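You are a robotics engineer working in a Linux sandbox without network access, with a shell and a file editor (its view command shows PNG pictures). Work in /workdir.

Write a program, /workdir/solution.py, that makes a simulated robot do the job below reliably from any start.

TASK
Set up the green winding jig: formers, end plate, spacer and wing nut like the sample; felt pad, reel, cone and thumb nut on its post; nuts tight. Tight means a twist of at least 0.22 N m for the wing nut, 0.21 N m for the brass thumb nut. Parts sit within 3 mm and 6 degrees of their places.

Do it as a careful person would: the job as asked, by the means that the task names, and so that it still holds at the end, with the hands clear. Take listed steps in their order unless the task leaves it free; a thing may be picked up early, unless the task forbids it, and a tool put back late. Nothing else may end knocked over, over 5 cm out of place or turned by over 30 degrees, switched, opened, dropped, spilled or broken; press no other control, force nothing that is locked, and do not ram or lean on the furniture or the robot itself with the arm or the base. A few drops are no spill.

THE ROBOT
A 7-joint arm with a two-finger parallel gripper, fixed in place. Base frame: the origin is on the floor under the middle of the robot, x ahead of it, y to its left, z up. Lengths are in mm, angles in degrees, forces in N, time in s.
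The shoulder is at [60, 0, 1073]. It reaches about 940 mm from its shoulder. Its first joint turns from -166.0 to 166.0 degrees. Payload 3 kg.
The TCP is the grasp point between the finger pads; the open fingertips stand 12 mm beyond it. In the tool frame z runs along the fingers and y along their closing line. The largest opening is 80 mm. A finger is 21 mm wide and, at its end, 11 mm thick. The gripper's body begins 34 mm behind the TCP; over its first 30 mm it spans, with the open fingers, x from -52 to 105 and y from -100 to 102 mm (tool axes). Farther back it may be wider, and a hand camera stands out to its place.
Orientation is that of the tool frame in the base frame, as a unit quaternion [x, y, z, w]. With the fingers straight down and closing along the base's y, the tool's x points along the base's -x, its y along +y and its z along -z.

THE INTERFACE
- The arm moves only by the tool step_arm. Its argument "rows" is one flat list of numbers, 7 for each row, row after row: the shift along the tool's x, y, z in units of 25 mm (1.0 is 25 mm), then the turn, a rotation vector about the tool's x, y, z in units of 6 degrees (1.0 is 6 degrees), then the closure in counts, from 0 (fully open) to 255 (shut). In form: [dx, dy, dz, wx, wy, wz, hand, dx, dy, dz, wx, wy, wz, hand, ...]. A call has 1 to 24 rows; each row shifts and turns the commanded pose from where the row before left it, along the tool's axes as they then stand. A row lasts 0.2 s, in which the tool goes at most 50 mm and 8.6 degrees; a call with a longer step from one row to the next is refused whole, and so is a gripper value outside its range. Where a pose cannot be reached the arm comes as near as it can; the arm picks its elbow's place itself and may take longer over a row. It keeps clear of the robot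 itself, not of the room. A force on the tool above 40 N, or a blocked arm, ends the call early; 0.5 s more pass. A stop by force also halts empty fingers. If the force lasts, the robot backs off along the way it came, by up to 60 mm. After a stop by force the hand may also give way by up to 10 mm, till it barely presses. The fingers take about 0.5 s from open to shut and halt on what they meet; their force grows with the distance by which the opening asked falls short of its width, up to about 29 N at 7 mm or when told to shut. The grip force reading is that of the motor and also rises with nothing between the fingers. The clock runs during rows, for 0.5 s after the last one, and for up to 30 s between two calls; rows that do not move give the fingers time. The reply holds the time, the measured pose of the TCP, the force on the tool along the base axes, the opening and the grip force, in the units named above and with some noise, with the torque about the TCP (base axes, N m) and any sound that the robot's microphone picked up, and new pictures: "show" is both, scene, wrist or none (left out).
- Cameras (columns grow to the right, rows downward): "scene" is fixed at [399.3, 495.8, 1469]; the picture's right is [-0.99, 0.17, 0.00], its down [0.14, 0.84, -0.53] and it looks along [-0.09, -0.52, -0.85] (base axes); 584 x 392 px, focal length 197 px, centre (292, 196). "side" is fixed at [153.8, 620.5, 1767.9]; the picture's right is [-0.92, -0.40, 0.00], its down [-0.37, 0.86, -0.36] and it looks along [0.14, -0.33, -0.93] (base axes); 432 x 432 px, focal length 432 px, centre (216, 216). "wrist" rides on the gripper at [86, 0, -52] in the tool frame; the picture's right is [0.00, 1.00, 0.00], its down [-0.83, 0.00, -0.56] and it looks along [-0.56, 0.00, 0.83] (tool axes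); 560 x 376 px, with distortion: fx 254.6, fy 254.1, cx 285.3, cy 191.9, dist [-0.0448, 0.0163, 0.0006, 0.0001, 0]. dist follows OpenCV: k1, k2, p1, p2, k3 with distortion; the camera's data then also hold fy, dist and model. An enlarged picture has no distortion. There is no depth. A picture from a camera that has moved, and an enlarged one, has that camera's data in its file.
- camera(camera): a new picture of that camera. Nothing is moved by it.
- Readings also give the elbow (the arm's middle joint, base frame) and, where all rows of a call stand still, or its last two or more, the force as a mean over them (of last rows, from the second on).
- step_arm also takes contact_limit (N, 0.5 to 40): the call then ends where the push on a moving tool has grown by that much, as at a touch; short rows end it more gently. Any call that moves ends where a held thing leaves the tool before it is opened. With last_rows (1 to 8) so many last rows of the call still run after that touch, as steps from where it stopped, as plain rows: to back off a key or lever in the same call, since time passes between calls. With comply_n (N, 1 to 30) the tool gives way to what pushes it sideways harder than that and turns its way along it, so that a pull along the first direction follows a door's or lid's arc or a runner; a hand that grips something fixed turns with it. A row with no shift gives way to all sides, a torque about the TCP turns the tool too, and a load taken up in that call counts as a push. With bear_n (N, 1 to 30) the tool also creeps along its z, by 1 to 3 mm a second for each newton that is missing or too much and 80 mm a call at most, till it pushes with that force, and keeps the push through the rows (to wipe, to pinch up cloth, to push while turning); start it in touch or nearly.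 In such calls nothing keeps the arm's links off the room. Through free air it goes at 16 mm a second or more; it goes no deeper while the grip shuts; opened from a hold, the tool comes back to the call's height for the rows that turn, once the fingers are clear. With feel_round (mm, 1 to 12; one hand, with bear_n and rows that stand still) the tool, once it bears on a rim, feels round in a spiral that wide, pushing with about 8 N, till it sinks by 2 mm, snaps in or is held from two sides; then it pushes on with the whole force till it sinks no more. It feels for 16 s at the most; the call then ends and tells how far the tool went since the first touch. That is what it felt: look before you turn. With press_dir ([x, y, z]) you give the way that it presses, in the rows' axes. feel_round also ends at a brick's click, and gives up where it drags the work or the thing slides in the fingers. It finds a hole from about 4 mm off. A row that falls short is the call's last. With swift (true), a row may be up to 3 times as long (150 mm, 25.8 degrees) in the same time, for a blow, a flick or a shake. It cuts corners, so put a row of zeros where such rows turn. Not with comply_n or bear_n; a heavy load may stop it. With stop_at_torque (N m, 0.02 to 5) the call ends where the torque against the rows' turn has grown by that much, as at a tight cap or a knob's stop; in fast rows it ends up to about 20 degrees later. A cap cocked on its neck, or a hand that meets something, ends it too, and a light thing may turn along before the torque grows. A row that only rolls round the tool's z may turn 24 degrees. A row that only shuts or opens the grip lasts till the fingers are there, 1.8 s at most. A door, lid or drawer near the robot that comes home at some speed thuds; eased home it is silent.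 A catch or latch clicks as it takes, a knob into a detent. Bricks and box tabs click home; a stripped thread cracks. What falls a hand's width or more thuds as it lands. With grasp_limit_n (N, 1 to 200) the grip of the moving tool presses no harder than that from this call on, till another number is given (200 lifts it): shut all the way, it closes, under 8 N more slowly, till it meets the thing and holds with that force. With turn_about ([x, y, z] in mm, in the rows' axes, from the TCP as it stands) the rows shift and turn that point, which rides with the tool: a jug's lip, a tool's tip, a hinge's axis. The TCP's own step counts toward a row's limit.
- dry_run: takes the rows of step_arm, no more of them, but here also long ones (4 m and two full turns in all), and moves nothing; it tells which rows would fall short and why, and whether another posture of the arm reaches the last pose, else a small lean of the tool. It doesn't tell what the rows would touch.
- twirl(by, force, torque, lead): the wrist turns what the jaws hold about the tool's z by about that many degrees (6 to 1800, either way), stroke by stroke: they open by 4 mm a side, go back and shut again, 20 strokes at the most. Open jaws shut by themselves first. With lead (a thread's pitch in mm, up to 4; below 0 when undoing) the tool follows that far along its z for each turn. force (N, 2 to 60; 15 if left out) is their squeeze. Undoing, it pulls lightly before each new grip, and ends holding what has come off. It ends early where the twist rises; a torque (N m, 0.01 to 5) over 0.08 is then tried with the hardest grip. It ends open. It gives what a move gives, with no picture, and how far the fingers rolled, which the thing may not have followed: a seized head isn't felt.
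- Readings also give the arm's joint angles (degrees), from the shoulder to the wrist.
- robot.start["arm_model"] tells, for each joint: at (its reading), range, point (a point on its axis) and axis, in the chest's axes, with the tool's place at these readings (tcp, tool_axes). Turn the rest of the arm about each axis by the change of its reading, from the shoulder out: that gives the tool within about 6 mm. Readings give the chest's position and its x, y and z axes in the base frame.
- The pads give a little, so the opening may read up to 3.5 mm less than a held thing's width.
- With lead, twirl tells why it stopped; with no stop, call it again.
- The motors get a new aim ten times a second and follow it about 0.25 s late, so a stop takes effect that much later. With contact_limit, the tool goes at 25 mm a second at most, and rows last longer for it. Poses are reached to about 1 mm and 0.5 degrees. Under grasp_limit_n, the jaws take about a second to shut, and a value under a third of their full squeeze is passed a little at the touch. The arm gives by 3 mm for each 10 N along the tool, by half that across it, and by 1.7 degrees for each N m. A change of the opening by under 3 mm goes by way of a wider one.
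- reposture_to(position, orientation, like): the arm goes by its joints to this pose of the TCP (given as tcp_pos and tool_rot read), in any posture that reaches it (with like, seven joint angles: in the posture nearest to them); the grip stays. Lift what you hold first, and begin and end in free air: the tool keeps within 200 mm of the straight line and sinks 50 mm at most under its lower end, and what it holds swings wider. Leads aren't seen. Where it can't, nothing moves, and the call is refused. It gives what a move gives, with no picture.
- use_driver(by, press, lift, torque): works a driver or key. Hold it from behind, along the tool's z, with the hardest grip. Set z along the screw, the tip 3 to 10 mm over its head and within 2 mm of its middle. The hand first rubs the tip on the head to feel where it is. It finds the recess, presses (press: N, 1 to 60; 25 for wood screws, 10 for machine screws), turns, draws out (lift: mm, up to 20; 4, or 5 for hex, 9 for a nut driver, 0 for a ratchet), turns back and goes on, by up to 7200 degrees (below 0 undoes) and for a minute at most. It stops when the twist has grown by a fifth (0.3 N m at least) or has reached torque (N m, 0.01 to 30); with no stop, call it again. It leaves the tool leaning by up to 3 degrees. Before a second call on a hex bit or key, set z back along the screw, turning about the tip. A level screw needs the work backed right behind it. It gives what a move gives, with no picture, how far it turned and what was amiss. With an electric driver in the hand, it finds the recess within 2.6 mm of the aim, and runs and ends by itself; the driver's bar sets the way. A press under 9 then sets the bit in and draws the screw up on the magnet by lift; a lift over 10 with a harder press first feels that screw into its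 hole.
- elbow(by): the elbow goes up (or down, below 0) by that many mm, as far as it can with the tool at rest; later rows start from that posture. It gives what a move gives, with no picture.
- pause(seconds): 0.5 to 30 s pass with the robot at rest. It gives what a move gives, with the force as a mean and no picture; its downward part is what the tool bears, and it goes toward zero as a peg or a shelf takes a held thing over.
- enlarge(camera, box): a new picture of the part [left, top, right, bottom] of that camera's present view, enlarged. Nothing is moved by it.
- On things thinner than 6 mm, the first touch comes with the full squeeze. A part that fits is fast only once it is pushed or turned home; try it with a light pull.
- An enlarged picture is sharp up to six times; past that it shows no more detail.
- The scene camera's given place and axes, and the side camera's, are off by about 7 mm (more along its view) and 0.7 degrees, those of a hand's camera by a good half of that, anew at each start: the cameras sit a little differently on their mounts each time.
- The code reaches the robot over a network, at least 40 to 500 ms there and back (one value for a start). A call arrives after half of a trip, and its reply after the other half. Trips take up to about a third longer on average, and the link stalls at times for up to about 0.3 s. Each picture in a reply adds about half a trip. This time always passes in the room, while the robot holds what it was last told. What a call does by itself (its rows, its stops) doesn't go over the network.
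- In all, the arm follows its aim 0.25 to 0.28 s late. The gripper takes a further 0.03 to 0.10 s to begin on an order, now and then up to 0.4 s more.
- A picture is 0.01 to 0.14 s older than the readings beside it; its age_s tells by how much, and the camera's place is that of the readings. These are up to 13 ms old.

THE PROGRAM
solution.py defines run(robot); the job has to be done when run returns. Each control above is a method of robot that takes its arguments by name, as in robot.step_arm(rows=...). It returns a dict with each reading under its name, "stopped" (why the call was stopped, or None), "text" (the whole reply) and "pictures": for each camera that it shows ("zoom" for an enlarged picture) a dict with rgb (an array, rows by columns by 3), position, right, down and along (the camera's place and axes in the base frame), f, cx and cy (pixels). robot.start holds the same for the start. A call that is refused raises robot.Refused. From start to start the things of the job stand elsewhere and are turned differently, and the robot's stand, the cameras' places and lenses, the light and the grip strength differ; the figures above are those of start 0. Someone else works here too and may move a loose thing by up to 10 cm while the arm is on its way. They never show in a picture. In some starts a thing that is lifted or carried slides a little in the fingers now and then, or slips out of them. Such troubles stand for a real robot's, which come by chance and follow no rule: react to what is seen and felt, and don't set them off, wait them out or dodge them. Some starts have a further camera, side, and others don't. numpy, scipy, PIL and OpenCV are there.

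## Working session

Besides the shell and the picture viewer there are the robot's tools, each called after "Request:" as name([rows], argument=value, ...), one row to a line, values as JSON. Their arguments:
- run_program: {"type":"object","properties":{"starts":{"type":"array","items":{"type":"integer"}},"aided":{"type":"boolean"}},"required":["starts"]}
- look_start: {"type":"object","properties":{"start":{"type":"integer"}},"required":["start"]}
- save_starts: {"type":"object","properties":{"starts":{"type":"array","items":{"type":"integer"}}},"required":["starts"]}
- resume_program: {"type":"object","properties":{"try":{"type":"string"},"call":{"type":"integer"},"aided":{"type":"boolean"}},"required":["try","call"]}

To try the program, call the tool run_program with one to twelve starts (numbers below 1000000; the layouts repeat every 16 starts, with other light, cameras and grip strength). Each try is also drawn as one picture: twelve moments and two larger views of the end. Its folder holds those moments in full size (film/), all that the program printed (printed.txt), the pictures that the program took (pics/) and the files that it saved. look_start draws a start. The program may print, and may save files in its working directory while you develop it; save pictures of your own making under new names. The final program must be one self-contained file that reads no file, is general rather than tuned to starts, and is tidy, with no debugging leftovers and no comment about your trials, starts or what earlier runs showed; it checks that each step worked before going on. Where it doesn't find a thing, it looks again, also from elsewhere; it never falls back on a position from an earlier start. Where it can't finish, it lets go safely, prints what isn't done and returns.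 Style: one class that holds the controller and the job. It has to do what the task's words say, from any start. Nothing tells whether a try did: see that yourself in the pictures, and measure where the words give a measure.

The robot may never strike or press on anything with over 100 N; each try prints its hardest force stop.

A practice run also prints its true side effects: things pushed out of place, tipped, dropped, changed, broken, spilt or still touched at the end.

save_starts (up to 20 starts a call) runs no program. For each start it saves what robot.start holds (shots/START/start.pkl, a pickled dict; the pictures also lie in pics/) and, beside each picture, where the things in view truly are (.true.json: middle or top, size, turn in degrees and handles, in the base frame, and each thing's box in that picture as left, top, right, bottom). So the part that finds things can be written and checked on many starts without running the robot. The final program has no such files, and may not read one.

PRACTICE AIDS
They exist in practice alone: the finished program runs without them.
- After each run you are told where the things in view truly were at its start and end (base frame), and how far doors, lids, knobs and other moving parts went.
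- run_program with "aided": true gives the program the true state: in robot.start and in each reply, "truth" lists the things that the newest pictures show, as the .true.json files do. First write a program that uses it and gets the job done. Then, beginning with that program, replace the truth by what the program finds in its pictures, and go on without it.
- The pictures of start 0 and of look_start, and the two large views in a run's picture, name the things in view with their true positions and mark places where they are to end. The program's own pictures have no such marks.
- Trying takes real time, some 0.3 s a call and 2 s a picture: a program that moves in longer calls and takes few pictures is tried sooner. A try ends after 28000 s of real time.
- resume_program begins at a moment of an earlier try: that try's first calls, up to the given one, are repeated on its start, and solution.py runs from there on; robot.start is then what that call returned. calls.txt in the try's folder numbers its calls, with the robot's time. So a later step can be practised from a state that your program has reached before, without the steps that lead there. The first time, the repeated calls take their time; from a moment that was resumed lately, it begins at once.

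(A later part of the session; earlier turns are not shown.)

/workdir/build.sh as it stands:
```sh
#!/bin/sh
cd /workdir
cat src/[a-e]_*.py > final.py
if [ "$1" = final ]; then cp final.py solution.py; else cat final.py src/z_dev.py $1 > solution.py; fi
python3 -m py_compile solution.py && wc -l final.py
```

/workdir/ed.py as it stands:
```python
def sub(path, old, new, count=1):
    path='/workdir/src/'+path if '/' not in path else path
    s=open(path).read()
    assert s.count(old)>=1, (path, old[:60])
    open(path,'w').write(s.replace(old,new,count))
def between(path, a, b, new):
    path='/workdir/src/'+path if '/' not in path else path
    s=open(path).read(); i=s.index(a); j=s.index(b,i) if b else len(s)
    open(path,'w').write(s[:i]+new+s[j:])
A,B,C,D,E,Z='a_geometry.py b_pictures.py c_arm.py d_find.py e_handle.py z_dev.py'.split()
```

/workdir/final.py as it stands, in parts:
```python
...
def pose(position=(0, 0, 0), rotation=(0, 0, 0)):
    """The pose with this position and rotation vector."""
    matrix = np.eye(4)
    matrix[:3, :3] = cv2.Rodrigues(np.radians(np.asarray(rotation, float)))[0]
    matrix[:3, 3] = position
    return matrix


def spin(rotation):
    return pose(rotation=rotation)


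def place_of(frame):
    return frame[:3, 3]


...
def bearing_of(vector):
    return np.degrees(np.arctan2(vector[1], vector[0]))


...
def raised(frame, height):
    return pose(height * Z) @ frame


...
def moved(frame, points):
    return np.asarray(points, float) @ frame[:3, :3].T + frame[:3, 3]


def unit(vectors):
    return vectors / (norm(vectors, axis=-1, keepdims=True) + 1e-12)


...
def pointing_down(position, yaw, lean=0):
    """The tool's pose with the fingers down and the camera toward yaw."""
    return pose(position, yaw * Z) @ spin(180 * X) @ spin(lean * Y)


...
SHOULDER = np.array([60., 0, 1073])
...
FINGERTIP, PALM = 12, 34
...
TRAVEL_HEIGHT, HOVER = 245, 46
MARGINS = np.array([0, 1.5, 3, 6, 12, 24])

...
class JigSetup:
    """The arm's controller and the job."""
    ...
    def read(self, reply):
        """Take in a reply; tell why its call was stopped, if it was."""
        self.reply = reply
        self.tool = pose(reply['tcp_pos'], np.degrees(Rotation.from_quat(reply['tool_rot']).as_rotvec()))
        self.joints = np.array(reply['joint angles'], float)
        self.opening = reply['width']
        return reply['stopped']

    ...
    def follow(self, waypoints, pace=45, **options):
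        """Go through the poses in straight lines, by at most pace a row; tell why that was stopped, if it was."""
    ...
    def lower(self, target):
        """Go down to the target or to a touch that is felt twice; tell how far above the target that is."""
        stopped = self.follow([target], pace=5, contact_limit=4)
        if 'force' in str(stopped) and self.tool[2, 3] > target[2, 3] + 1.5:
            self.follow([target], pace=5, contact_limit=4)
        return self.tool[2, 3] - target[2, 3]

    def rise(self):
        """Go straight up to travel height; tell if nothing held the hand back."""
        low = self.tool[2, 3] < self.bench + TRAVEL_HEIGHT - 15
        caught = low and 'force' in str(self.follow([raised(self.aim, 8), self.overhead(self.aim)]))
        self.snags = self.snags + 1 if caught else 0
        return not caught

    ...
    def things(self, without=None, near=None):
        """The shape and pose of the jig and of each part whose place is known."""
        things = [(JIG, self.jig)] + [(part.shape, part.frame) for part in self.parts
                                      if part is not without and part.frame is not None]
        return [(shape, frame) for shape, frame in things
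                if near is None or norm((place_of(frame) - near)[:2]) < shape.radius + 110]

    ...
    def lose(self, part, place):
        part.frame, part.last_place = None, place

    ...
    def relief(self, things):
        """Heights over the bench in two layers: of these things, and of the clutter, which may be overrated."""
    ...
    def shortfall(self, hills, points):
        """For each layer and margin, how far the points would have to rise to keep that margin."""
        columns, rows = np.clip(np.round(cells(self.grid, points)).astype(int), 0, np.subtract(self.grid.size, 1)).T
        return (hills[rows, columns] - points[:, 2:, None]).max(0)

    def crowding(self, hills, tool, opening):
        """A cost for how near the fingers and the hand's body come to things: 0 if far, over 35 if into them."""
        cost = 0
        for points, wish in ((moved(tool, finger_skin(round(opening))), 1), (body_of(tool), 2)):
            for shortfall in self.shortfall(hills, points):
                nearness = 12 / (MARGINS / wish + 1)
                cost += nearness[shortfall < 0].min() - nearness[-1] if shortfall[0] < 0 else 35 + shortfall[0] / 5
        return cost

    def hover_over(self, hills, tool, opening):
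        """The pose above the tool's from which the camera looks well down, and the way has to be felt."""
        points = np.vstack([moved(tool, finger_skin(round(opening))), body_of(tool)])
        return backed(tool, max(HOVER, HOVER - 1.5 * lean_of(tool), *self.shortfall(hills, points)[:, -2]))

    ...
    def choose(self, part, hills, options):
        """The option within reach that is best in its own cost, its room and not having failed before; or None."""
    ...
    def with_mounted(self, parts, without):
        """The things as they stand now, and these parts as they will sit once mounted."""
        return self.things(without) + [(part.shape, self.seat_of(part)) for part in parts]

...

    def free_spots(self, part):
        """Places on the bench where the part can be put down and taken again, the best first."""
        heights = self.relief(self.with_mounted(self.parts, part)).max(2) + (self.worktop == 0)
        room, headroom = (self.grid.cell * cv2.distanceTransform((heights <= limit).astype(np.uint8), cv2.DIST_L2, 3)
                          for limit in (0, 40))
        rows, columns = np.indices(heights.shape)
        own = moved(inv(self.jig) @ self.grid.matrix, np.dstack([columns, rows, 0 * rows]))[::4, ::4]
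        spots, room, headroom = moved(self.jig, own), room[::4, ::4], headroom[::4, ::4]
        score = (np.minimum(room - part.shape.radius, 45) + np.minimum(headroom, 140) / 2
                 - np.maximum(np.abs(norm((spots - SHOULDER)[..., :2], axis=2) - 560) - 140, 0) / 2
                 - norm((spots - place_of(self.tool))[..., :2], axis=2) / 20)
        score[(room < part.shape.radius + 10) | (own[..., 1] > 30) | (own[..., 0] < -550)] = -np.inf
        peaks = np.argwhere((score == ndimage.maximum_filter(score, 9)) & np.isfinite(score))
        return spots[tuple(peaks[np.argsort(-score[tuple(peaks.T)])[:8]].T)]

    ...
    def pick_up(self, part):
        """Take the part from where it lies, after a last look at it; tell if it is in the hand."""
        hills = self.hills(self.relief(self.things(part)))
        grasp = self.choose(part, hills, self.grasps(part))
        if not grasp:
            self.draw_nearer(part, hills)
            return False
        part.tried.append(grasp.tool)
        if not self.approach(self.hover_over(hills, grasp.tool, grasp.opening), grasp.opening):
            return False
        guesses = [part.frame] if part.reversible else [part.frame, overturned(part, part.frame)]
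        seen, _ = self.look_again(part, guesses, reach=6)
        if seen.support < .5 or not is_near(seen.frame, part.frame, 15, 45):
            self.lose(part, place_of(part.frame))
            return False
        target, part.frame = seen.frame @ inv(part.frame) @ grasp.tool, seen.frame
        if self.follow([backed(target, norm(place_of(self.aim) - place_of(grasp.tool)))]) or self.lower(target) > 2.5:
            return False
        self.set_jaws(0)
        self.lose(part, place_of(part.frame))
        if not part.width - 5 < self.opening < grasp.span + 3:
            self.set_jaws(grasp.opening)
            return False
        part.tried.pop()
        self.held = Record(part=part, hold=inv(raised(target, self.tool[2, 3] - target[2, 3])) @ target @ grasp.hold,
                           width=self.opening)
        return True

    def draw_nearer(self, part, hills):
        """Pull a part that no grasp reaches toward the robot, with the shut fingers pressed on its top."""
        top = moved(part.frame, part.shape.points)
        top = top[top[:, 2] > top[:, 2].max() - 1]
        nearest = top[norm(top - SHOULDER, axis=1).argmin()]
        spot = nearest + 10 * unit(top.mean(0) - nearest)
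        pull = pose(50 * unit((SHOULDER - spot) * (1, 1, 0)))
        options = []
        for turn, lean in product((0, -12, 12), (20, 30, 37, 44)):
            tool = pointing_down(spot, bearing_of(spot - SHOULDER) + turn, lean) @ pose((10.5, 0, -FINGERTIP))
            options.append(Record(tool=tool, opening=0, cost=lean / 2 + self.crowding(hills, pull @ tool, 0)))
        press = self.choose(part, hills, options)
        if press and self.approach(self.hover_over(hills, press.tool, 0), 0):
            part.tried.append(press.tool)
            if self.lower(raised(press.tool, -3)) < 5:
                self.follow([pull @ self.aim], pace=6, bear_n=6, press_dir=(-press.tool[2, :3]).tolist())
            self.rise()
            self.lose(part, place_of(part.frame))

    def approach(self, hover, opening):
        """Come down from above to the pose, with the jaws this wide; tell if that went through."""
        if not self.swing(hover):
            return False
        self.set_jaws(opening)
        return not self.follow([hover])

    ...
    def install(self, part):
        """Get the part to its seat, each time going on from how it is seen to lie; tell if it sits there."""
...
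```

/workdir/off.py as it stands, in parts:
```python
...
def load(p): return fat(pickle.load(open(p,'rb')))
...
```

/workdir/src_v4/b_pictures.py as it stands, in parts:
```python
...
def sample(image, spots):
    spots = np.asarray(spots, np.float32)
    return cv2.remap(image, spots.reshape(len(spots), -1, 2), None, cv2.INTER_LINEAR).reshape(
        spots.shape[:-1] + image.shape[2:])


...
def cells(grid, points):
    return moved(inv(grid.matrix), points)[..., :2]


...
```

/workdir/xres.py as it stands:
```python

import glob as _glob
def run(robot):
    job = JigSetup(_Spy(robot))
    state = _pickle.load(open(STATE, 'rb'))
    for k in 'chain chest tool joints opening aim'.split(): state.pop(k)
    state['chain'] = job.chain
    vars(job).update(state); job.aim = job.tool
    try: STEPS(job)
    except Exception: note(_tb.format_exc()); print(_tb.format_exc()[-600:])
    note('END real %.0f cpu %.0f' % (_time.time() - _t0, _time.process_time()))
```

```bash
cd /workdir && cat > tmp/e66.py <<'EOF'
from ed import *
sub(E,'''        if not grasp:
            self.draw_nearer(part, hills)
            return False
''','''        hemmed_in = not grasp or (grasp.cost > COLLISION and len(part.tried) % 3 == 2)
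        if (hemmed_in and self.draw_clear(part, hills)) or not grasp:
            return False
''')
between(E,'    def draw_nearer','    def approach','''    def draw_clear(self, part, hills):
        """Pull a part that can't be taken to open bench, the shut fingers pressed on its top; tell if that was tried."""
        points = moved(part.frame, part.shape.points)
        top = points[points[:, 2] > points[:, 2].max() - 1]
        nearest = top[norm(top - SHOULDER, axis=1).argmin()]
        spot = nearest + unit(top.mean(0) - nearest) * min(norm(top.mean(0) - nearest), 10)
        pull = self.way_out(part, spot)
        if pull is None or points[:, 2].min() > self.bench + 3:
            return False
        options = []
        for turn, lean in product((0, -12, 12), (20, 30, 37, 44)):
            tool = pointing_down(spot, bearing_of(spot - SHOULDER) + turn, lean) @ pose((10.5, 0, -FINGERTIP))
            options.append(Record(tool=tool, opening=0, cost=lean / 2 + self.crowding(hills, pull @ tool, 0)))
        press = self.choose(part, hills, options)
        if not press:
            return False
        part.tried.append(press.tool)
        if self.approach(self.hover_over(hills, press.tool, 0), 0) and self.lower(raised(press.tool, -3)) < 5:
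            self.follow([pull @ self.aim], pace=6, bear_n=6, press_dir=(-press.tool[2, :3]).tolist())
        self.rise()
        self.lose(part, place_of(part.frame))
        return True

''')
sub(D,'''    def free_spots(self, part):
        """Places on the bench where the part can be put down and taken again, the best first."""
        heights = self.relief(self.with_mounted(self.parts, part)).max(2) + (self.worktop == 0)
        room, headroom = (self.grid.cell * cv2.distanceTransform((heights <= limit).astype(np.uint8), cv2.DIST_L2, 3)
                          for limit in (0, 40))
        rows, columns = np.indices(heights.shape)
''','''    def room(self, things, height=0):
        """For each cell, how far it is from all that stands over this height, or isn't bench if that is 0."""
        heights = self.relief(things).max(2) + (self.worktop == 0)
        return self.grid.cell * cv2.distanceTransform((heights <= height).astype(np.uint8), cv2.DIST_L2, 3)

    def way_out(self, part, spot):
        """The shift that takes the part from the spot to more room and toward the robot; or None."""
        turns = np.arange(-105, 106, 15)
        ways = np.array([moved(spin(turn * Z), unit((SHOULDER - spot) * (1, 1, 0))) for turn in turns])
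        rooms = sample(self.room(self.things(part)), cells(self.grid, spot + ways[:, None] * [[15], [30], [45]]))
        best = np.argmax(np.minimum(rooms, 40).mean(1) - np.abs(turns) / 15)
        return pose(45 * ways[best]) if rooms[best].min() > 0 else None

    def free_spots(self, part):
        """Places on the bench where the part can be put down and taken again, the best first."""
        room, headroom = (self.room(self.with_mounted(self.parts, part), height) for height in (0, 40))
        rows, columns = np.indices(room.shape)
''')
sub(D,"0 if far, over 35 if into them.","0 if far, COLLISION or more if into them.")
sub(D,"else 35 + shortfall[0] / 5","else COLLISION + shortfall[0] / 5")
sub(A,"MARGINS = np.array([0, 1.5, 3, 6, 12, 24])","MARGINS, COLLISION = np.array([0, 1.5, 3, 6, 12, 24]), 35")
EOF
PYTHONPATH=. python3 tmp/e66.py; sed -n 300,314p src/b_pictures.py
cat > xst.py <<'EOF'

STATE = '/workdir/runs/055_start82/state_cone_407.pkl'
def STEPS(job):
    part = job.stacks[1][2]; part.tried = part.tried[:2]
    print(job.install(part))
EOF
./build.sh "xres.py xst.py"; awk 'length>120' final.py
```

```text
        verdict = view.clear * (1 + cv2.morphologyEx(plain.astype(np.uint8), cv2.MORPH_CLOSE, np.ones((3, 3))))
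        for level, height in enumerate(levels):
            layer = rectify(view, verdict, grid, height)
            seen[level] += layer > .99
            free[level] += layer > 1.99
    bare = cv2.morphologyEx((free[0] > .8 * seen[0]).astype(np.uint8), cv2.MORPH_OPEN, np.ones((7, 7)))
    left, top, width, _ = cv2.boundingRect(
        max(cv2.findContours(bare, cv2.RETR_EXTERNAL, cv2.CHAIN_APPROX_SIMPLE)[0], key=cv2.contourArea))
    straight = -mosaic(views, grid, 0).edges.real.mean(1)
    front = len(straight) - 1 - straight[::-1][:len(straight) // 4].argmax()
    bench = cv2.rectangle(0 * bare, (left + 2, top + 2), (left + width - 3, int(front) - 2), 1, cv2.FILLED)
    filled = np.logical_and.accumulate((free < 2) & (free <= .3 * seen)).sum(0).astype(np.float32)
    return cv2.morphologyEx(bench * filled * levels[1].item(), cv2.MORPH_OPEN, np.ones((2, 2))), bench


1473 final.py
        """A cost for how near the fingers and the hand's body come to things: 0 if far, COLLISION or more if into them."""
                cost += nearness[shortfall < 0].min() - nearness[-1] if shortfall[0] < 0 else COLLISION + shortfall[0] / 5
        """Pull a part that can't be taken to open bench, the shut fingers pressed on its top; tell if that was tried."""
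```

```bash
cd /workdir && cat > tmp/e67.py <<'EOF'
from ed import *
sub(D,'"""A cost for how near the fingers and the hand\'s body come to things: 0 if far, COLLISION or more if into them."""','"""A cost for how near the fingers and the hand\'s body come to things: 0 if far, over CLASH if into them."""')
sub(D,"else COLLISION + ","else CLASH + ")
sub(A,"MARGINS, COLLISION","MARGINS, CLASH")
sub(E,"> COLLISION and","> CLASH and")
sub(E,"Pull a part that can't be taken to open bench, the shut fingers pressed on its top; tell if that was tried.","Pull a part that is hard to take to open bench, the shut fingers on its top; tell if that was tried.")
EOF
PYTHONPATH=. python3 tmp/e67.py; ./build.sh "xres.py xst.py"; awk 'length>120' final.py
cat > tmp/t1.py <<'EOF'
exec(open('/workdir/final.py').read())
import pickle
st=pickle.load(open('/workdir/runs/055_start82/state_cone_407.pkl','rb'))
job=JigSetup.__new__(JigSetup); vars(job).update(st)
part=job.stacks[1][2]; print(place_of(part.frame))
room=job.room(job.things(part))
spot=moved(part.frame,part.shape.middle)
turns = np.arange(-105, 106, 15)
ways = np.array([moved(spin(turn * Z), unit((SHOULDER - spot) * (1, 1, 0))) for turn in turns])
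print(np.column_stack([turns,sample(room, cells(job.grid, spot + ways[:, None] * [[0],[15], [30], [45]])).round()]))
print(place_of(job.way_out(part,spot)))
c=cells(job.grid,spot).astype(int); h=job.relief(job.things()).max(2)
crop=h[max(c[1]-100,0):c[1]+100,c[0]-130:c[0]+130]
cv2.imwrite('/workdir/tmp/m.png',cv2.resize(cv2.applyColorMap(np.clip(crop*3,0,255).astype(np.uint8),cv2.COLORMAP_JET),None,fx=3,fy=3,interpolation=0))
EOF
python3 tmp/t1.py
```

```text
1473 final.py
[855.41051489  93.38180908 774.20539743]
[[-105.   12.    6.    4.    5.]
 [ -90.   12.    9.   11.   15.]
 [ -75.   12.   13.   18.   24.]
 [ -60.   12.   16.   25.   33.]
 [ -45.   12.   19.   30.   41.]
 [ -30.   12.   22.   34.   47.]
 [ -15.   12.   25.   38.   51.]
 [   0.   12.   26.   41.   56.]
 [  15.   12.   27.   43.   56.]
 [  30.   12.   27.   38.   46.]
 [  45.   12.   26.   31.   38.]
 [  60.   12.   23.   23.   29.]
 [  75.   12.   19.   15.   19.]
 [  90.   12.   17.    8.    8.]
 [ 105.   12.   14.    1.    0.]]
[-44.72239892  -4.99069485   0.        ]
```

Request:
resume_program(try="055_start82", call=407)

```text
start 82: the program ran to its end; ended at 809 s after 13 calls; force stops 1, the hardest at 40 N; side effects: none; picture: runs/056_start82/film.png
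truly, at the start (base frame, mm): largest former middle [701.0, -307.0, 767.0], turned -93.0 degrees; large former middle [825.0, -70.0, 767.0], turned -59.0 degrees; small former middle [691.0, -468.0, 767.0], turned 180.0 degrees; smallest former middle [689.0, -166.0, 767.0], turned 83.0 degrees; end plate middle [807.0, 100.0, 765.0], turned -162.0 degrees; aluminium spacer middle [697.0, -98.0, 768.0], turned 125.0 degrees; red felt pad middle [773.0, -495.0, 764.0], turned -141.0 degrees; copper reel middle [791.0, -415.0, 782.0], turned -82.0 degrees; black cone middle [844.0, 62.0, 773.0], turned 53.0 degrees; wing nut middle [798.0, -222.0, 768.0], turned 49.0 degrees; brass thumb nut middle [768.0, 186.0, 767.0], turned -114.0 degrees
truly, at the end (base frame, mm): largest former middle [690.0, 112.0, 820.0], turned -90.0 degrees; large former middle [690.0, 112.0, 834.0], turned -90.0 degrees; small former middle [690.0, 112.0, 849.0], turned -90.0 degrees; smallest former middle [690.0, 112.0, 864.0], turned 91.0 degrees; end plate middle [690.0, 112.0, 877.0], turned 91.0 degrees; aluminium spacer middle [690.0, 112.0, 890.0], turned 157.0 degrees; red felt pad middle [690.0, -8.0, 784.0], turned -28.0 degrees; copper reel middle [691.0, -9.0, 810.0], turned 62.0 degrees; black cone middle [862.0, 85.0, 773.0], turned -126.0 degrees; wing nut middle [690.0, 112.0, 908.0], turned -9.0 degrees; brass thumb nut middle [666.0, -229.0, 767.0], turned -153.0 degrees; cone holder middle [690.0, 220.0, 768.0], turned 0.0 degrees; sample former set middle [740.0, 315.0, 823.0], turned -90.0 degrees; parts tray middle [953.0, 151.0, 772.0], turned 90.0 degrees; plastic tub middle [1000.0, -60.0, 803.0], turned 90.0 degrees
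 examine
    views = self.view_round(middle + 12 * Z, radius + reach + 16, stations, 3)
  File "solution.py", line 1517, in g
    try: r = fn(*a, **k)
             ~~^^^^^^^^^
  File "solution.py", line 807, in view_round
    views.append(self.picture(point, span))
                 ~~~~~~~~~~~~^^^^^^^^^^^^^
  File "solution.py", line 1532, in _pic
    v = _picture(self, *a, **k); _count[0] += 1; v.n = _count[0]; _white[0] = self.white
  File "solution.py", line 766, in picture
    whole = self.robot.start['pictures']['wrist']
            ~~~~~~~~~~~~~~~~~~~~~~~~~~~~^^^^^^^^^
KeyError: 'wrist'
```

```bash
cd /workdir && cut -c1-220 runs/056_start82/log.txt | head -30; python3 - <<'EOF'
s=open('/workdir/xres.py').read()
s=s.replace("    state = _pickle","    job.robot.start = {**robot.start, 'pictures': robot.camera(camera='wrist')['pictures']}\n    state = _pickle")
open('/workdir/xres.py','w').write(s)
EOF
./build.sh "xres.py xst.py"
```

```text
 > install cone 
   > height_on_pin cone 
   < height_on_pin None cpu 0.0 real 916
   > pick_up cone 
     > choose cone array <generator object JigSetup.grasps at 0x7fc9a2198040> 
     < choose {tool=<869.8 84.3 780.8 y-28.6 t15.0> hold=<-17.0 0.7 6.7 y89.5 t90.1> span=29.53 opening=43.53 cost=65.92} cpu 3.7 real 924
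     > draw_clear cone array 
       > way_out cone [865.0, 88.1, 787.9] 
         > room [[shape <690.2 63.0 760.2 y90.0 t0.0>] [shape <690.2 112.5 812.2 y-180.0 t0.0>] [shape <690.2 112.5 827.2 y-180.0 t0.0>] [shape <690.2 112.5 842.2 y-180.0 t0.0>] [shape <690.2 112.5 857.2 y-180.0 t0.0>] [
         < room array cpu 0.0 real 924
       < way_out <-44.7 -4.9 0.0 y0.0 t0.0> cpu 0.0 real 924
       > choose cone array [{tool=<870.8 88.7 802.8 y6.2 t20.0> opening=0 cost=16.73} {tool=<868.1 88.5 803.6 y6.2 t30.0> opening=0 cost=56.17} {tool=<866.2 88.2 803.8 y6.2 t37.0> opening=0 cost=64.61} {tool=<864.3 88.0 
       < choose {tool=<870.8 88.7 802.8 y6.2 t20.0> opening=0 cost=60.17} cpu 0.0 real 924
       #1 step 4  t787 <689.5 -8.9 1006.1 y-114.9 t0.1> F [-0.1, -0.3, -0.1] Tz 0.0 w 67.5 0.1 q [-32, 21, 34, 105, -14, 59, -57]  
         err [-0.3, 0.5, 0.9] [-0.0, 0.0, 0.0]
       #2 repo 0  t790 <870.9 88.7 1005.3 y6.2 t20.1> F [0.7, 0.1, 0.1] Tz -0.02 w 67.5 0.2 q [6, 43, 0, 70, 0, 46, -180]  
         err [0.1, -0.0, 0.1] [0.1, -0.1, -0.1]
       #3 step 1  t792 <870.9 88.4 1004.9 y6.2 t20.1> F [0.6, -0.2, 0.4] Tz 0.02 w 0.0 17.3 q [6, 43, 0, 70, 0, 46, -180]  
         err [0.1, -0.3, -0.3] [0.1, -0.1, -0.1]
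       #4 step 4  t793 <872.0 86.2 850.4 y6.2 t20.1> F [-0.5, -0.5, 0.3] Tz 0.0 w 0.0 18.5 q [6, 56, 0, 72, 0, 32, -180]  
         err [1.2, -2.5, 1.6] [0.1, -0.1, -0.1]
       > lower <870.8 88.7 799.8 y6.2 t20.0> 
         #5 step 10 {'contact_limit': 4} t796 <871.9 88.4 804.8 y6.2 t20.5> F [0.5, 0.0, -0.6] Tz 0.0 w 0.0 18.0 q [6, 61, 0, 69, 0, 29, -180]  
           err [1.1, -0.3, 5.0] [0.1, -0.5, -0.1]
       < lower 5.00 cpu 0.0 real 941
       #6 step 8 {'bear_n': 6, 'press_dir': [-0.3420201433256687, -1.2246467991473532e-16, 0.9396926207859084]} t797 <867.1 86.8 807.4 y5.9 t21.2> F [0.8, -0.5, -1.1] Tz -0.03 w 0.0 18.0 q [6, 59, 0, 73, -1, 27, -180] st
         STOPTEXT stopped in row 3: the arm was blocked (forearm on something outside); the commanded pose is now the measured one
       #7 step 6  t799 <866.1 88.9 1005.2 y5.9 t21.1> F [0.0, 0.4, 0.0] Tz 0.0 w 0.0 18.1 q [6, 42, 1, 74, -1, 44, -179]  
         err [-1.0, 2.1, -0.0] [-0.0, 0.1, 0.0]
     < draw_clear True cpu 0.1 real 945
1473 final.py
```

Request:
resume_program(try="055_start82", call=407)

```text
start 82: the program ran to its end; ended at 1121 s after 161 calls; force stops 1, the hardest at 40 N; side effects: none; picture: runs/057_start82/film.png
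truly, at the start (base frame, mm): largest former middle [701.0, -307.0, 767.0], turned -93.0 degrees; large former middle [825.0, -70.0, 767.0], turned -59.0 degrees; small former middle [691.0, -468.0, 767.0], turned 180.0 degrees; smallest former middle [689.0, -166.0, 767.0], turned 83.0 degrees; end plate middle [807.0, 100.0, 765.0], turned -162.0 degrees; aluminium spacer middle [697.0, -98.0, 768.0], turned 125.0 degrees; red felt pad middle [773.0, -495.0, 764.0], turned -141.0 degrees; copper reel middle [791.0, -415.0, 782.0], turned -82.0 degrees; black cone middle [844.0, 62.0, 773.0], turned 53.0 degrees; wing nut middle [798.0, -222.0, 768.0], turned 49.0 degrees; brass thumb nut middle [768.0, 186.0, 767.0], turned -114.0 degrees
truly, at the end (base frame, mm): largest former middle [690.0, 112.0, 820.0], turned -90.0 degrees; large former middle [690.0, 112.0, 834.0], turned -90.0 degrees; small former middle [690.0, 112.0, 849.0], turned -90.0 degrees; smallest former middle [690.0, 112.0, 864.0], turned 91.0 degrees; end plate middle [690.0, 112.0, 877.0], turned 92.0 degrees; copper reel middle [691.0, -9.0, 810.0], turned 62.0 degrees; black cone middle [866.0, 97.0, 773.0], turned -124.0 degrees; brass thumb nut middle [666.0, -229.0, 767.0], turned -153.0 degrees; parts tray middle [961.0, 154.0, 772.0], turned 91.0 degrees; plastic tub middle [1000.0, -60.0, 803.0], turned 90.0 degrees; sample former set middle [740.0, 315.0, 823.0], turned -90.0 degrees; slot insulating paper middle [1150.0, 138.0, 760.0]; leather wallet middle [1178.0, 38.0, 774.0], turned 76.0 degrees; finned motor housing middle [1242.0, 265.0, 827.0], turned 90.0 degrees; rewound fan stator middle [1050.0, -300.0, 837.0], turned 160.0 degrees; rewound fan bottom cover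 middle [1050.0, -300.0, 778.0], turned 160.0 degrees
False
```

```bash
cd /workdir && grep -E "> (pick_up|set_down|put_on|draw)|< (pick_up|choose|lower|way_out|draw)|STOPTEXT" runs/057_start82/log.txt | cut -c1-150 | head -90
```

```text
   > pick_up cone 
     < choose {tool=<869.8 84.3 780.8 y-28.6 t15.0> hold=<-17.0 0.7 6.7 y89.5 t90.1> span=29.53 opening=43.53 cost=65.92} cpu 2.8 real 5
     > draw_clear cone array 
       < way_out <-44.7 -4.9 0.0 y0.0 t0.0> cpu 0.0 real 5
       < choose {tool=<870.8 88.7 802.8 y6.2 t20.0> opening=0 cost=60.17} cpu 0.0 real 5
       < lower 4.40 cpu 0.0 real 17
         STOPTEXT stopped in row 3: the arm was blocked (forearm on something outside); the commanded pose is now the measured one
     < draw_clear True cpu 0.1 real 21
   < pick_up False cpu 3.7 real 21
   > pick_up cone 
     < choose {tool=<859.2 88.0 783.6 y-30.5 t24.8> hold=<-6.9 -2.0 7.3 y-141.4 t70.4> span=32.10 opening=46.10 cost=68.33} cpu 3.6 real 50
   < pick_up False cpu 4.7 real 50
   > pick_up cone 
     < choose {tool=<863.5 82.0 786.6 y-35.5 t30.0> hold=<-11.0 4.4 11.8 y89.3 t90.4> span=37.02 opening=51.02 cost=68.86} cpu 3.6 real 53
         STOPTEXT stopped in row 13: the force on the tool changed by as much as was asked; the commanded pose now lies on the row's line, as far alon
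         STOPTEXT stopped in row 1: the force on the tool changed by as much as was asked; the commanded pose now lies on the row's line, as far along
     < lower 2.09 cpu 0.0 real 77
       STOPTEXT stopped in row 1: the force on the tool passed its limit at 40 N (the readings are from after the stop); the commanded pose is now the
   < pick_up False cpu 3.8 real 80
   > pick_up cone 
     < choose {tool=<873.3 91.2 780.8 y146.3 t15.0> hold=<17.0 -0.7 6.7 y-90.7 t90.2> span=29.53 opening=43.53 cost=66.52} cpu 3.1 real 107
     > draw_clear cone array 
       < way_out <-44.7 -5.3 0.0 y0.0 t0.0> cpu 0.0 real 107
       < choose {tool=<874.5 94.9 802.8 y-5.3 t20.0> opening=0 cost=87.36} cpu 0.0 real 107
       < lower 7.39 cpu 0.0 real 124
     < draw_clear True cpu 0.1 real 127
   < pick_up False cpu 3.5 real 127
   > pick_up cone 
     < choose {tool=<693.8 -82.4 783.0 y-71.8 t33.0> hold=<12.4 0.0 19.1 y-77.3 t33.0> span=28.12 opening=42.12 cost=6.09} cpu 1.0 real 137
   < pick_up False cpu 1.5 real 146
   > pick_up cone 
     < choose {tool=<873.4 91.2 780.8 y146.5 t15.0> hold=<17.0 -0.7 6.7 y-90.6 t90.2> span=29.53 opening=43.53 cost=66.53} cpu 3.2 real 190
         STOPTEXT stopped in row 23: the force on the tool changed by as much as was asked; the commanded pose now lies on the row's line, as far alon
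         STOPTEXT stopped in row 2: the force on the tool changed by as much as was asked; the commanded pose now lies on the row's line, as far along
     < lower 9.79 cpu 0.0 real 215
   < pick_up False cpu 3.6 real 215
   > pick_up cone 
     < choose {tool=<866.3 95.9 784.5 y136.9 t35.9> hold=<12.9 -1.8 3.7 y-26.3 t57.2> span=31.74 opening=45.74 cost=77.92} cpu 2.8 real 218
     > draw_clear cone array 
       < way_out <-44.7 -5.3 0.0 y0.0 t0.0> cpu 0.0 real 218
       < choose {tool=<874.3 95.0 802.8 y-5.3 t20.0> opening=0 cost=107.36} cpu 0.0 real 218
       < lower 7.29 cpu 0.0 real 235
     < draw_clear True cpu 0.1 real 238
   < pick_up False cpu 3.0 real 238
   > pick_up cone 
     < choose {tool=<870.2 92.4 784.5 y136.8 t35.9> hold=<17.3 -1.0 1.2 y-26.4 t57.3> span=30.10 opening=44.10 cost=77.23} cpu 3.4 real 266
         STOPTEXT stopped in row 8: the arm was blocked (forearm on something outside); the commanded pose is now the measured one
     < lower 85.53 cpu 0.0 real 282
   < pick_up False cpu 3.8 real 282
   > pick_up cone 
     < choose {tool=<872.7 91.5 780.8 y146.3 t15.0> hold=<17.0 -0.7 6.7 y-91.0 t90.3> span=29.52 opening=43.52 cost=86.51} cpu 3.2 real 285
         STOPTEXT stopped in row 22: the force on the tool changed by as much as was asked; the commanded pose now lies on the row's line, as far alon
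         STOPTEXT stopped in row 2: the force on the tool changed by as much as was asked; the commanded pose now lies on the row's line, as far along
     < lower 9.79 cpu 0.0 real 303
   < pick_up False cpu 3.4 real 303
   > pick_up cone 
     < choose {tool=<872.7 91.3 780.8 y-33.7 t15.0> hold=<-17.0 0.7 6.7 y89.0 t90.3> span=29.52 opening=43.52 cost=87.37} cpu 3.2 real 306
     > draw_clear cone array 
       < way_out <-44.7 -5.3 0.0 y0.0 t0.0> cpu 0.0 real 306
       < choose {tool=<867.5 95.4 803.9 y6.7 t44.0> opening=0 cost=107.72} cpu 0.0 real 306
         STOPTEXT stopped in row 4: the arm was blocked (forearm on something outside); the commanded pose is now the measured one
     < draw_clear True cpu 0.1 real 324
   < pick_up False cpu 3.4 real 324
   > pick_up cone 
     < choose {tool=<872.1 95.3 784.5 y155.7 t35.9> hold=<17.3 1.0 1.1 y26.3 t57.1> span=30.11 opening=44.11 cost=82.95} cpu 3.4 real 355
         STOPTEXT stopped in row 21: the force on the tool changed by as much as was asked; the commanded pose now lies on the row's line, as far alon
         STOPTEXT stopped in row 2: the force on the tool changed by as much as was asked; the commanded pose now lies on the row's line, as far along
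     < lower 22.43 cpu 0.0 real 375
   < pick_up False cpu 3.8 real 375
   > pick_up cone 
     < choose {tool=<873.0 91.5 780.8 y-33.8 t15.0> hold=<-17.0 0.7 6.7 y89.5 t90.1> span=29.53 opening=43.53 cost=87.39} cpu 4.5 real 380
         STOPTEXT stopped in row 22: the force on the tool changed by as much as was asked; the commanded pose now lies on the row's line, as far alon
         STOPTEXT stopped in row 2: the force on the tool changed by as much as was asked; the commanded pose now lies on the row's line, as far along
     < lower 9.99 cpu 0.0 real 404
   < pick_up False cpu 4.7 real 404
   > pick_up cone 
     < choose {tool=<869.9 92.5 784.6 y-46.0 t42.3> hold=<-16.7 1.0 -0.3 y157.3 t50.1> span=30.04 opening=44.04 cost=92.10} cpu 3.6 real 407
     > draw_clear cone array 
       < way_out <-44.7 -5.3 0.0 y0.0 t0.0> cpu 0.0 real 407
       < choose {tool=<868.4 95.2 803.9 y-5.3 t44.0> opening=0 cost=125.95} cpu 0.1 real 408
         STOPTEXT stopped in row 4: the arm was blocked (forearm on something outside); the commanded pose is now the measured one
     < draw_clear True cpu 0.1 real 422
   < pick_up False cpu 3.8 real 422
   > pick_up cone 
     < choose {tool=<869.5 92.7 784.6 y-45.9 t42.3> hold=<-16.8 1.0 -0.3 y157.3 t50.3> span=30.03 opening=44.03 cost=92.06} cpu 6.0 real 454
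         STOPTEXT stopped in row 9: the arm was blocked (forearm on something outside); the commanded pose is now the measured one
     < lower 71.78 cpu 0.0 real 481
   < pick_up False cpu 6.9 real 481
```

```bash
cd /workdir && cat > tmp/e68.py <<'EOF'
from ed import *
sub(E,"product((0, -12, 12), (20, 30, 37, 44))","product((0, -12, 12, -45, 45, -90, 90), (5, 12, 20, 30, 37, 44))")
EOF
PYTHONPATH=. python3 tmp/e68.py; ./build.sh "xres.py xst.py"
```

```text
1473 final.py
```

Request:
resume_program(try="055_start82", call=407)

```text
start 82: the program ran to its end; ended at 829 s after 28 calls; force stops 0; side effects: none; picture: runs/058_start82/film.png
truly, at the start (base frame, mm): largest former middle [701.0, -307.0, 767.0], turned -93.0 degrees; large former middle [825.0, -70.0, 767.0], turned -59.0 degrees; small former middle [691.0, -468.0, 767.0], turned 180.0 degrees; smallest former middle [689.0, -166.0, 767.0], turned 83.0 degrees; end plate middle [807.0, 100.0, 765.0], turned -162.0 degrees; aluminium spacer middle [697.0, -98.0, 768.0], turned 125.0 degrees; red felt pad middle [773.0, -495.0, 764.0], turned -141.0 degrees; copper reel middle [791.0, -415.0, 782.0], turned -82.0 degrees; black cone middle [844.0, 62.0, 773.0], turned 53.0 degrees; wing nut middle [798.0, -222.0, 768.0], turned 49.0 degrees; brass thumb nut middle [768.0, 186.0, 767.0], turned -114.0 degrees
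truly, at the end (base frame, mm): largest former middle [690.0, 112.0, 820.0], turned -90.0 degrees; large former middle [690.0, 112.0, 834.0], turned -90.0 degrees; small former middle [690.0, 112.0, 849.0], turned -90.0 degrees; smallest former middle [690.0, 112.0, 864.0], turned 91.0 degrees; end plate middle [690.0, 112.0, 877.0], turned 91.0 degrees; aluminium spacer middle [690.0, 112.0, 890.0], turned 157.0 degrees; copper reel middle [690.0, -9.0, 810.0], turned 62.0 degrees; black cone middle [690.0, -8.0, 835.0], turned 13.0 degrees; brass thumb nut middle [666.0, -229.0, 767.0], turned -153.0 degrees; cone holder middle [690.0, 220.0, 768.0], turned 0.0 degrees; parts tray middle [953.0, 151.0, 772.0], turned 90.0 degrees; plastic tub middle [1000.0, -60.0, 803.0], turned 90.0 degrees; sample former set middle [740.0, 315.0, 823.0], turned -90.0 degrees
True
```

```bash
cd /workdir && grep -E "> (pick_up|set_down|put_on|draw)|< (pick_up|choose|lower|way_out|draw|install)|STOPTEXT|bear_n" runs/058_start82/log.txt | cut -c1-190 | head -70
```

```text
   > pick_up cone 
     < choose {tool=<869.8 84.3 780.8 y-28.6 t15.0> hold=<-17.0 0.7 6.7 y89.5 t90.1> span=29.53 opening=43.53 cost=65.92} cpu 2.5 real 7
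     > draw_clear cone array 
       < way_out <-44.7 -4.9 0.0 y0.0 t0.0> cpu 0.0 real 7
       < choose {tool=<872.8 87.3 801.9 y-5.8 t12.0> opening=0 cost=17.34} cpu 0.1 real 8
       < lower 1.94 cpu 0.0 real 25
       #6 step 8 {'bear_n': 6, 'press_dir': [-0.20791169081775934, -1.2246467991473532e-16, 0.9781476007338057]} t796 <828.5 81.8 795.3 y-5.7 t12.2> F [1.5, -0.1, 0.1] Tz 0.04 w 0.0 18.0 q [
     < draw_clear True cpu 0.2 real 31
   < pick_up False cpu 5.1 real 31
   > pick_up cone 
     < choose {tool=<847.5 87.7 779.2 y-178.7 t0.0> hold=<6.0 -0.0 19.0 y180.0 t0.0> span=28.00 opening=42.00 cost=11.00} cpu 2.1 real 43
     < lower 0.78 cpu 0.0 real 57
   < pick_up True cpu 2.9 real 59
   > put_on_pin  
           STOPTEXT stopped in row 7: the force on the tool changed by as much as was asked; the commanded pose now lies on the row's line, as far along as the tool got
       < lower 0.50 cpu 0.0 real 77
 < install True cpu 9.6 real 81
```

```bash
cd /workdir && ./build.sh && awk 'length>120' final.py; diff src_v4/e_handle.py src/e_handle.py; diff src_v4/d_find.py src/d_find.py; ls runs | tail -3
```

```text
1473 final.py
7,8c7,8
<         if not grasp:
<             self.draw_nearer(part, hills)
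---
>         hemmed_in = not grasp or (grasp.cost > CLASH and len(part.tried) % 3 == 2)
>         if (hemmed_in and self.draw_clear(part, hills)) or not grasp:
31,34c31,34
<     def draw_nearer(self, part, hills):
<         """Pull a part that no grasp reaches toward the robot, with the shut fingers pressed on its top."""
<         top = moved(part.frame, part.shape.points)
<         top = top[top[:, 2] > top[:, 2].max() - 1]
---
>     def draw_clear(self, part, hills):
>         """Pull a part that is hard to take to open bench, the shut fingers on its top; tell if that was tried."""
>         points = moved(part.frame, part.shape.points)
>         top = points[points[:, 2] > points[:, 2].max() - 1]
36,37c36,39
<         spot = nearest + 10 * unit(top.mean(0) - nearest)
<         pull = pose(50 * unit((SHOULDER - spot) * (1, 1, 0)))
---
>         spot = nearest + unit(top.mean(0) - nearest) * min(norm(top.mean(0) - nearest), 10)
>         pull = self.way_out(part, spot)
>         if pull is None or points[:, 2].min() > self.bench + 3:
>             return False
39c41
<         for turn, lean in product((0, -12, 12), (20, 30, 37, 44)):
---
>         for turn, lean in product((0, -12, 12, -45, 45, -90, 90), (5, 12, 20, 30, 37, 44)):
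43,48c45,52
<         if press and self.approach(self.hover_over(hills, press.tool, 0), 0):
<             part.tried.append(press.tool)
<             if self.lower(raised(press.tool, -3)) < 5:
<                 self.follow([pull @ self.aim], pace=6, bear_n=6, press_dir=(-press.tool[2, :3]).tolist())
<             self.rise()
<             self.lose(part, place_of(part.frame))
---
>         if not press:
>             return False
>         part.tried.append(press.tool)
>         if self.approach(self.hover_over(hills, press.tool, 0), 0) and self.lower(raised(press.tool, -3)) < 5:
>             self.follow([pull @ self.aim], pace=6, bear_n=6, press_dir=(-press.tool[2, :3]).tolist())
>         self.rise()
>         self.lose(part, place_of(part.frame))
>         return True
192c192
<         """A cost for how near the fingers and the hand's body come to things: 0 if far, over 35 if into them."""
---
>         """A cost for how near the fingers and the hand's body come to things: 0 if far, over CLASH if into them."""
197c197
<                 cost += nearness[shortfall < 0].min() - nearness[-1] if shortfall[0] < 0 else 35 + shortfall[0] / 5
---
>                 cost += nearness[shortfall < 0].min() - nearness[-1] if shortfall[0] < 0 else CLASH + shortfall[0] / 5
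276a277,289
>     def room(self, things, height=0):
>         """For each cell, how far it is from all that stands over this height, or isn't bench if that is 0."""
>         heights = self.relief(things).max(2) + (self.worktop == 0)
>         return self.grid.cell * cv2.distanceTransform((heights <= height).astype(np.uint8), cv2.DIST_L2, 3)
> 
>     def way_out(self, part, spot):
>         """The shift that takes the part from the spot to more room and toward the robot; or None."""
>         turns = np.arange(-105, 106, 15)
>         ways = np.array([moved(spin(turn * Z), unit((SHOULDER - spot) * (1, 1, 0))) for turn in turns])
>         rooms = sample(self.room(self.things(part)), cells(self.grid, spot + ways[:, None] * [[15], [30], [45]]))
>         best = np.argmax(np.minimum(rooms, 40).mean(1) - np.abs(turns) / 15)
>         return pose(45 * ways[best]) if rooms[best].min() > 0 else None
> 
279,282c292,293
<         heights = self.relief(self.with_mounted(self.parts, part)).max(2) + (self.worktop == 0)
<         room, headroom = (self.grid.cell * cv2.distanceTransform((heights <= limit).astype(np.uint8), cv2.DIST_L2, 3)
<                           for limit in (0, 40))
<         rows, columns = np.indices(heights.shape)
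---
>         room, headroom = (self.room(self.with_mounted(self.parts, part), height) for height in (0, 40))
>         rows, columns = np.indices(room.shape)
056_start82
057_start82
058_start82
```

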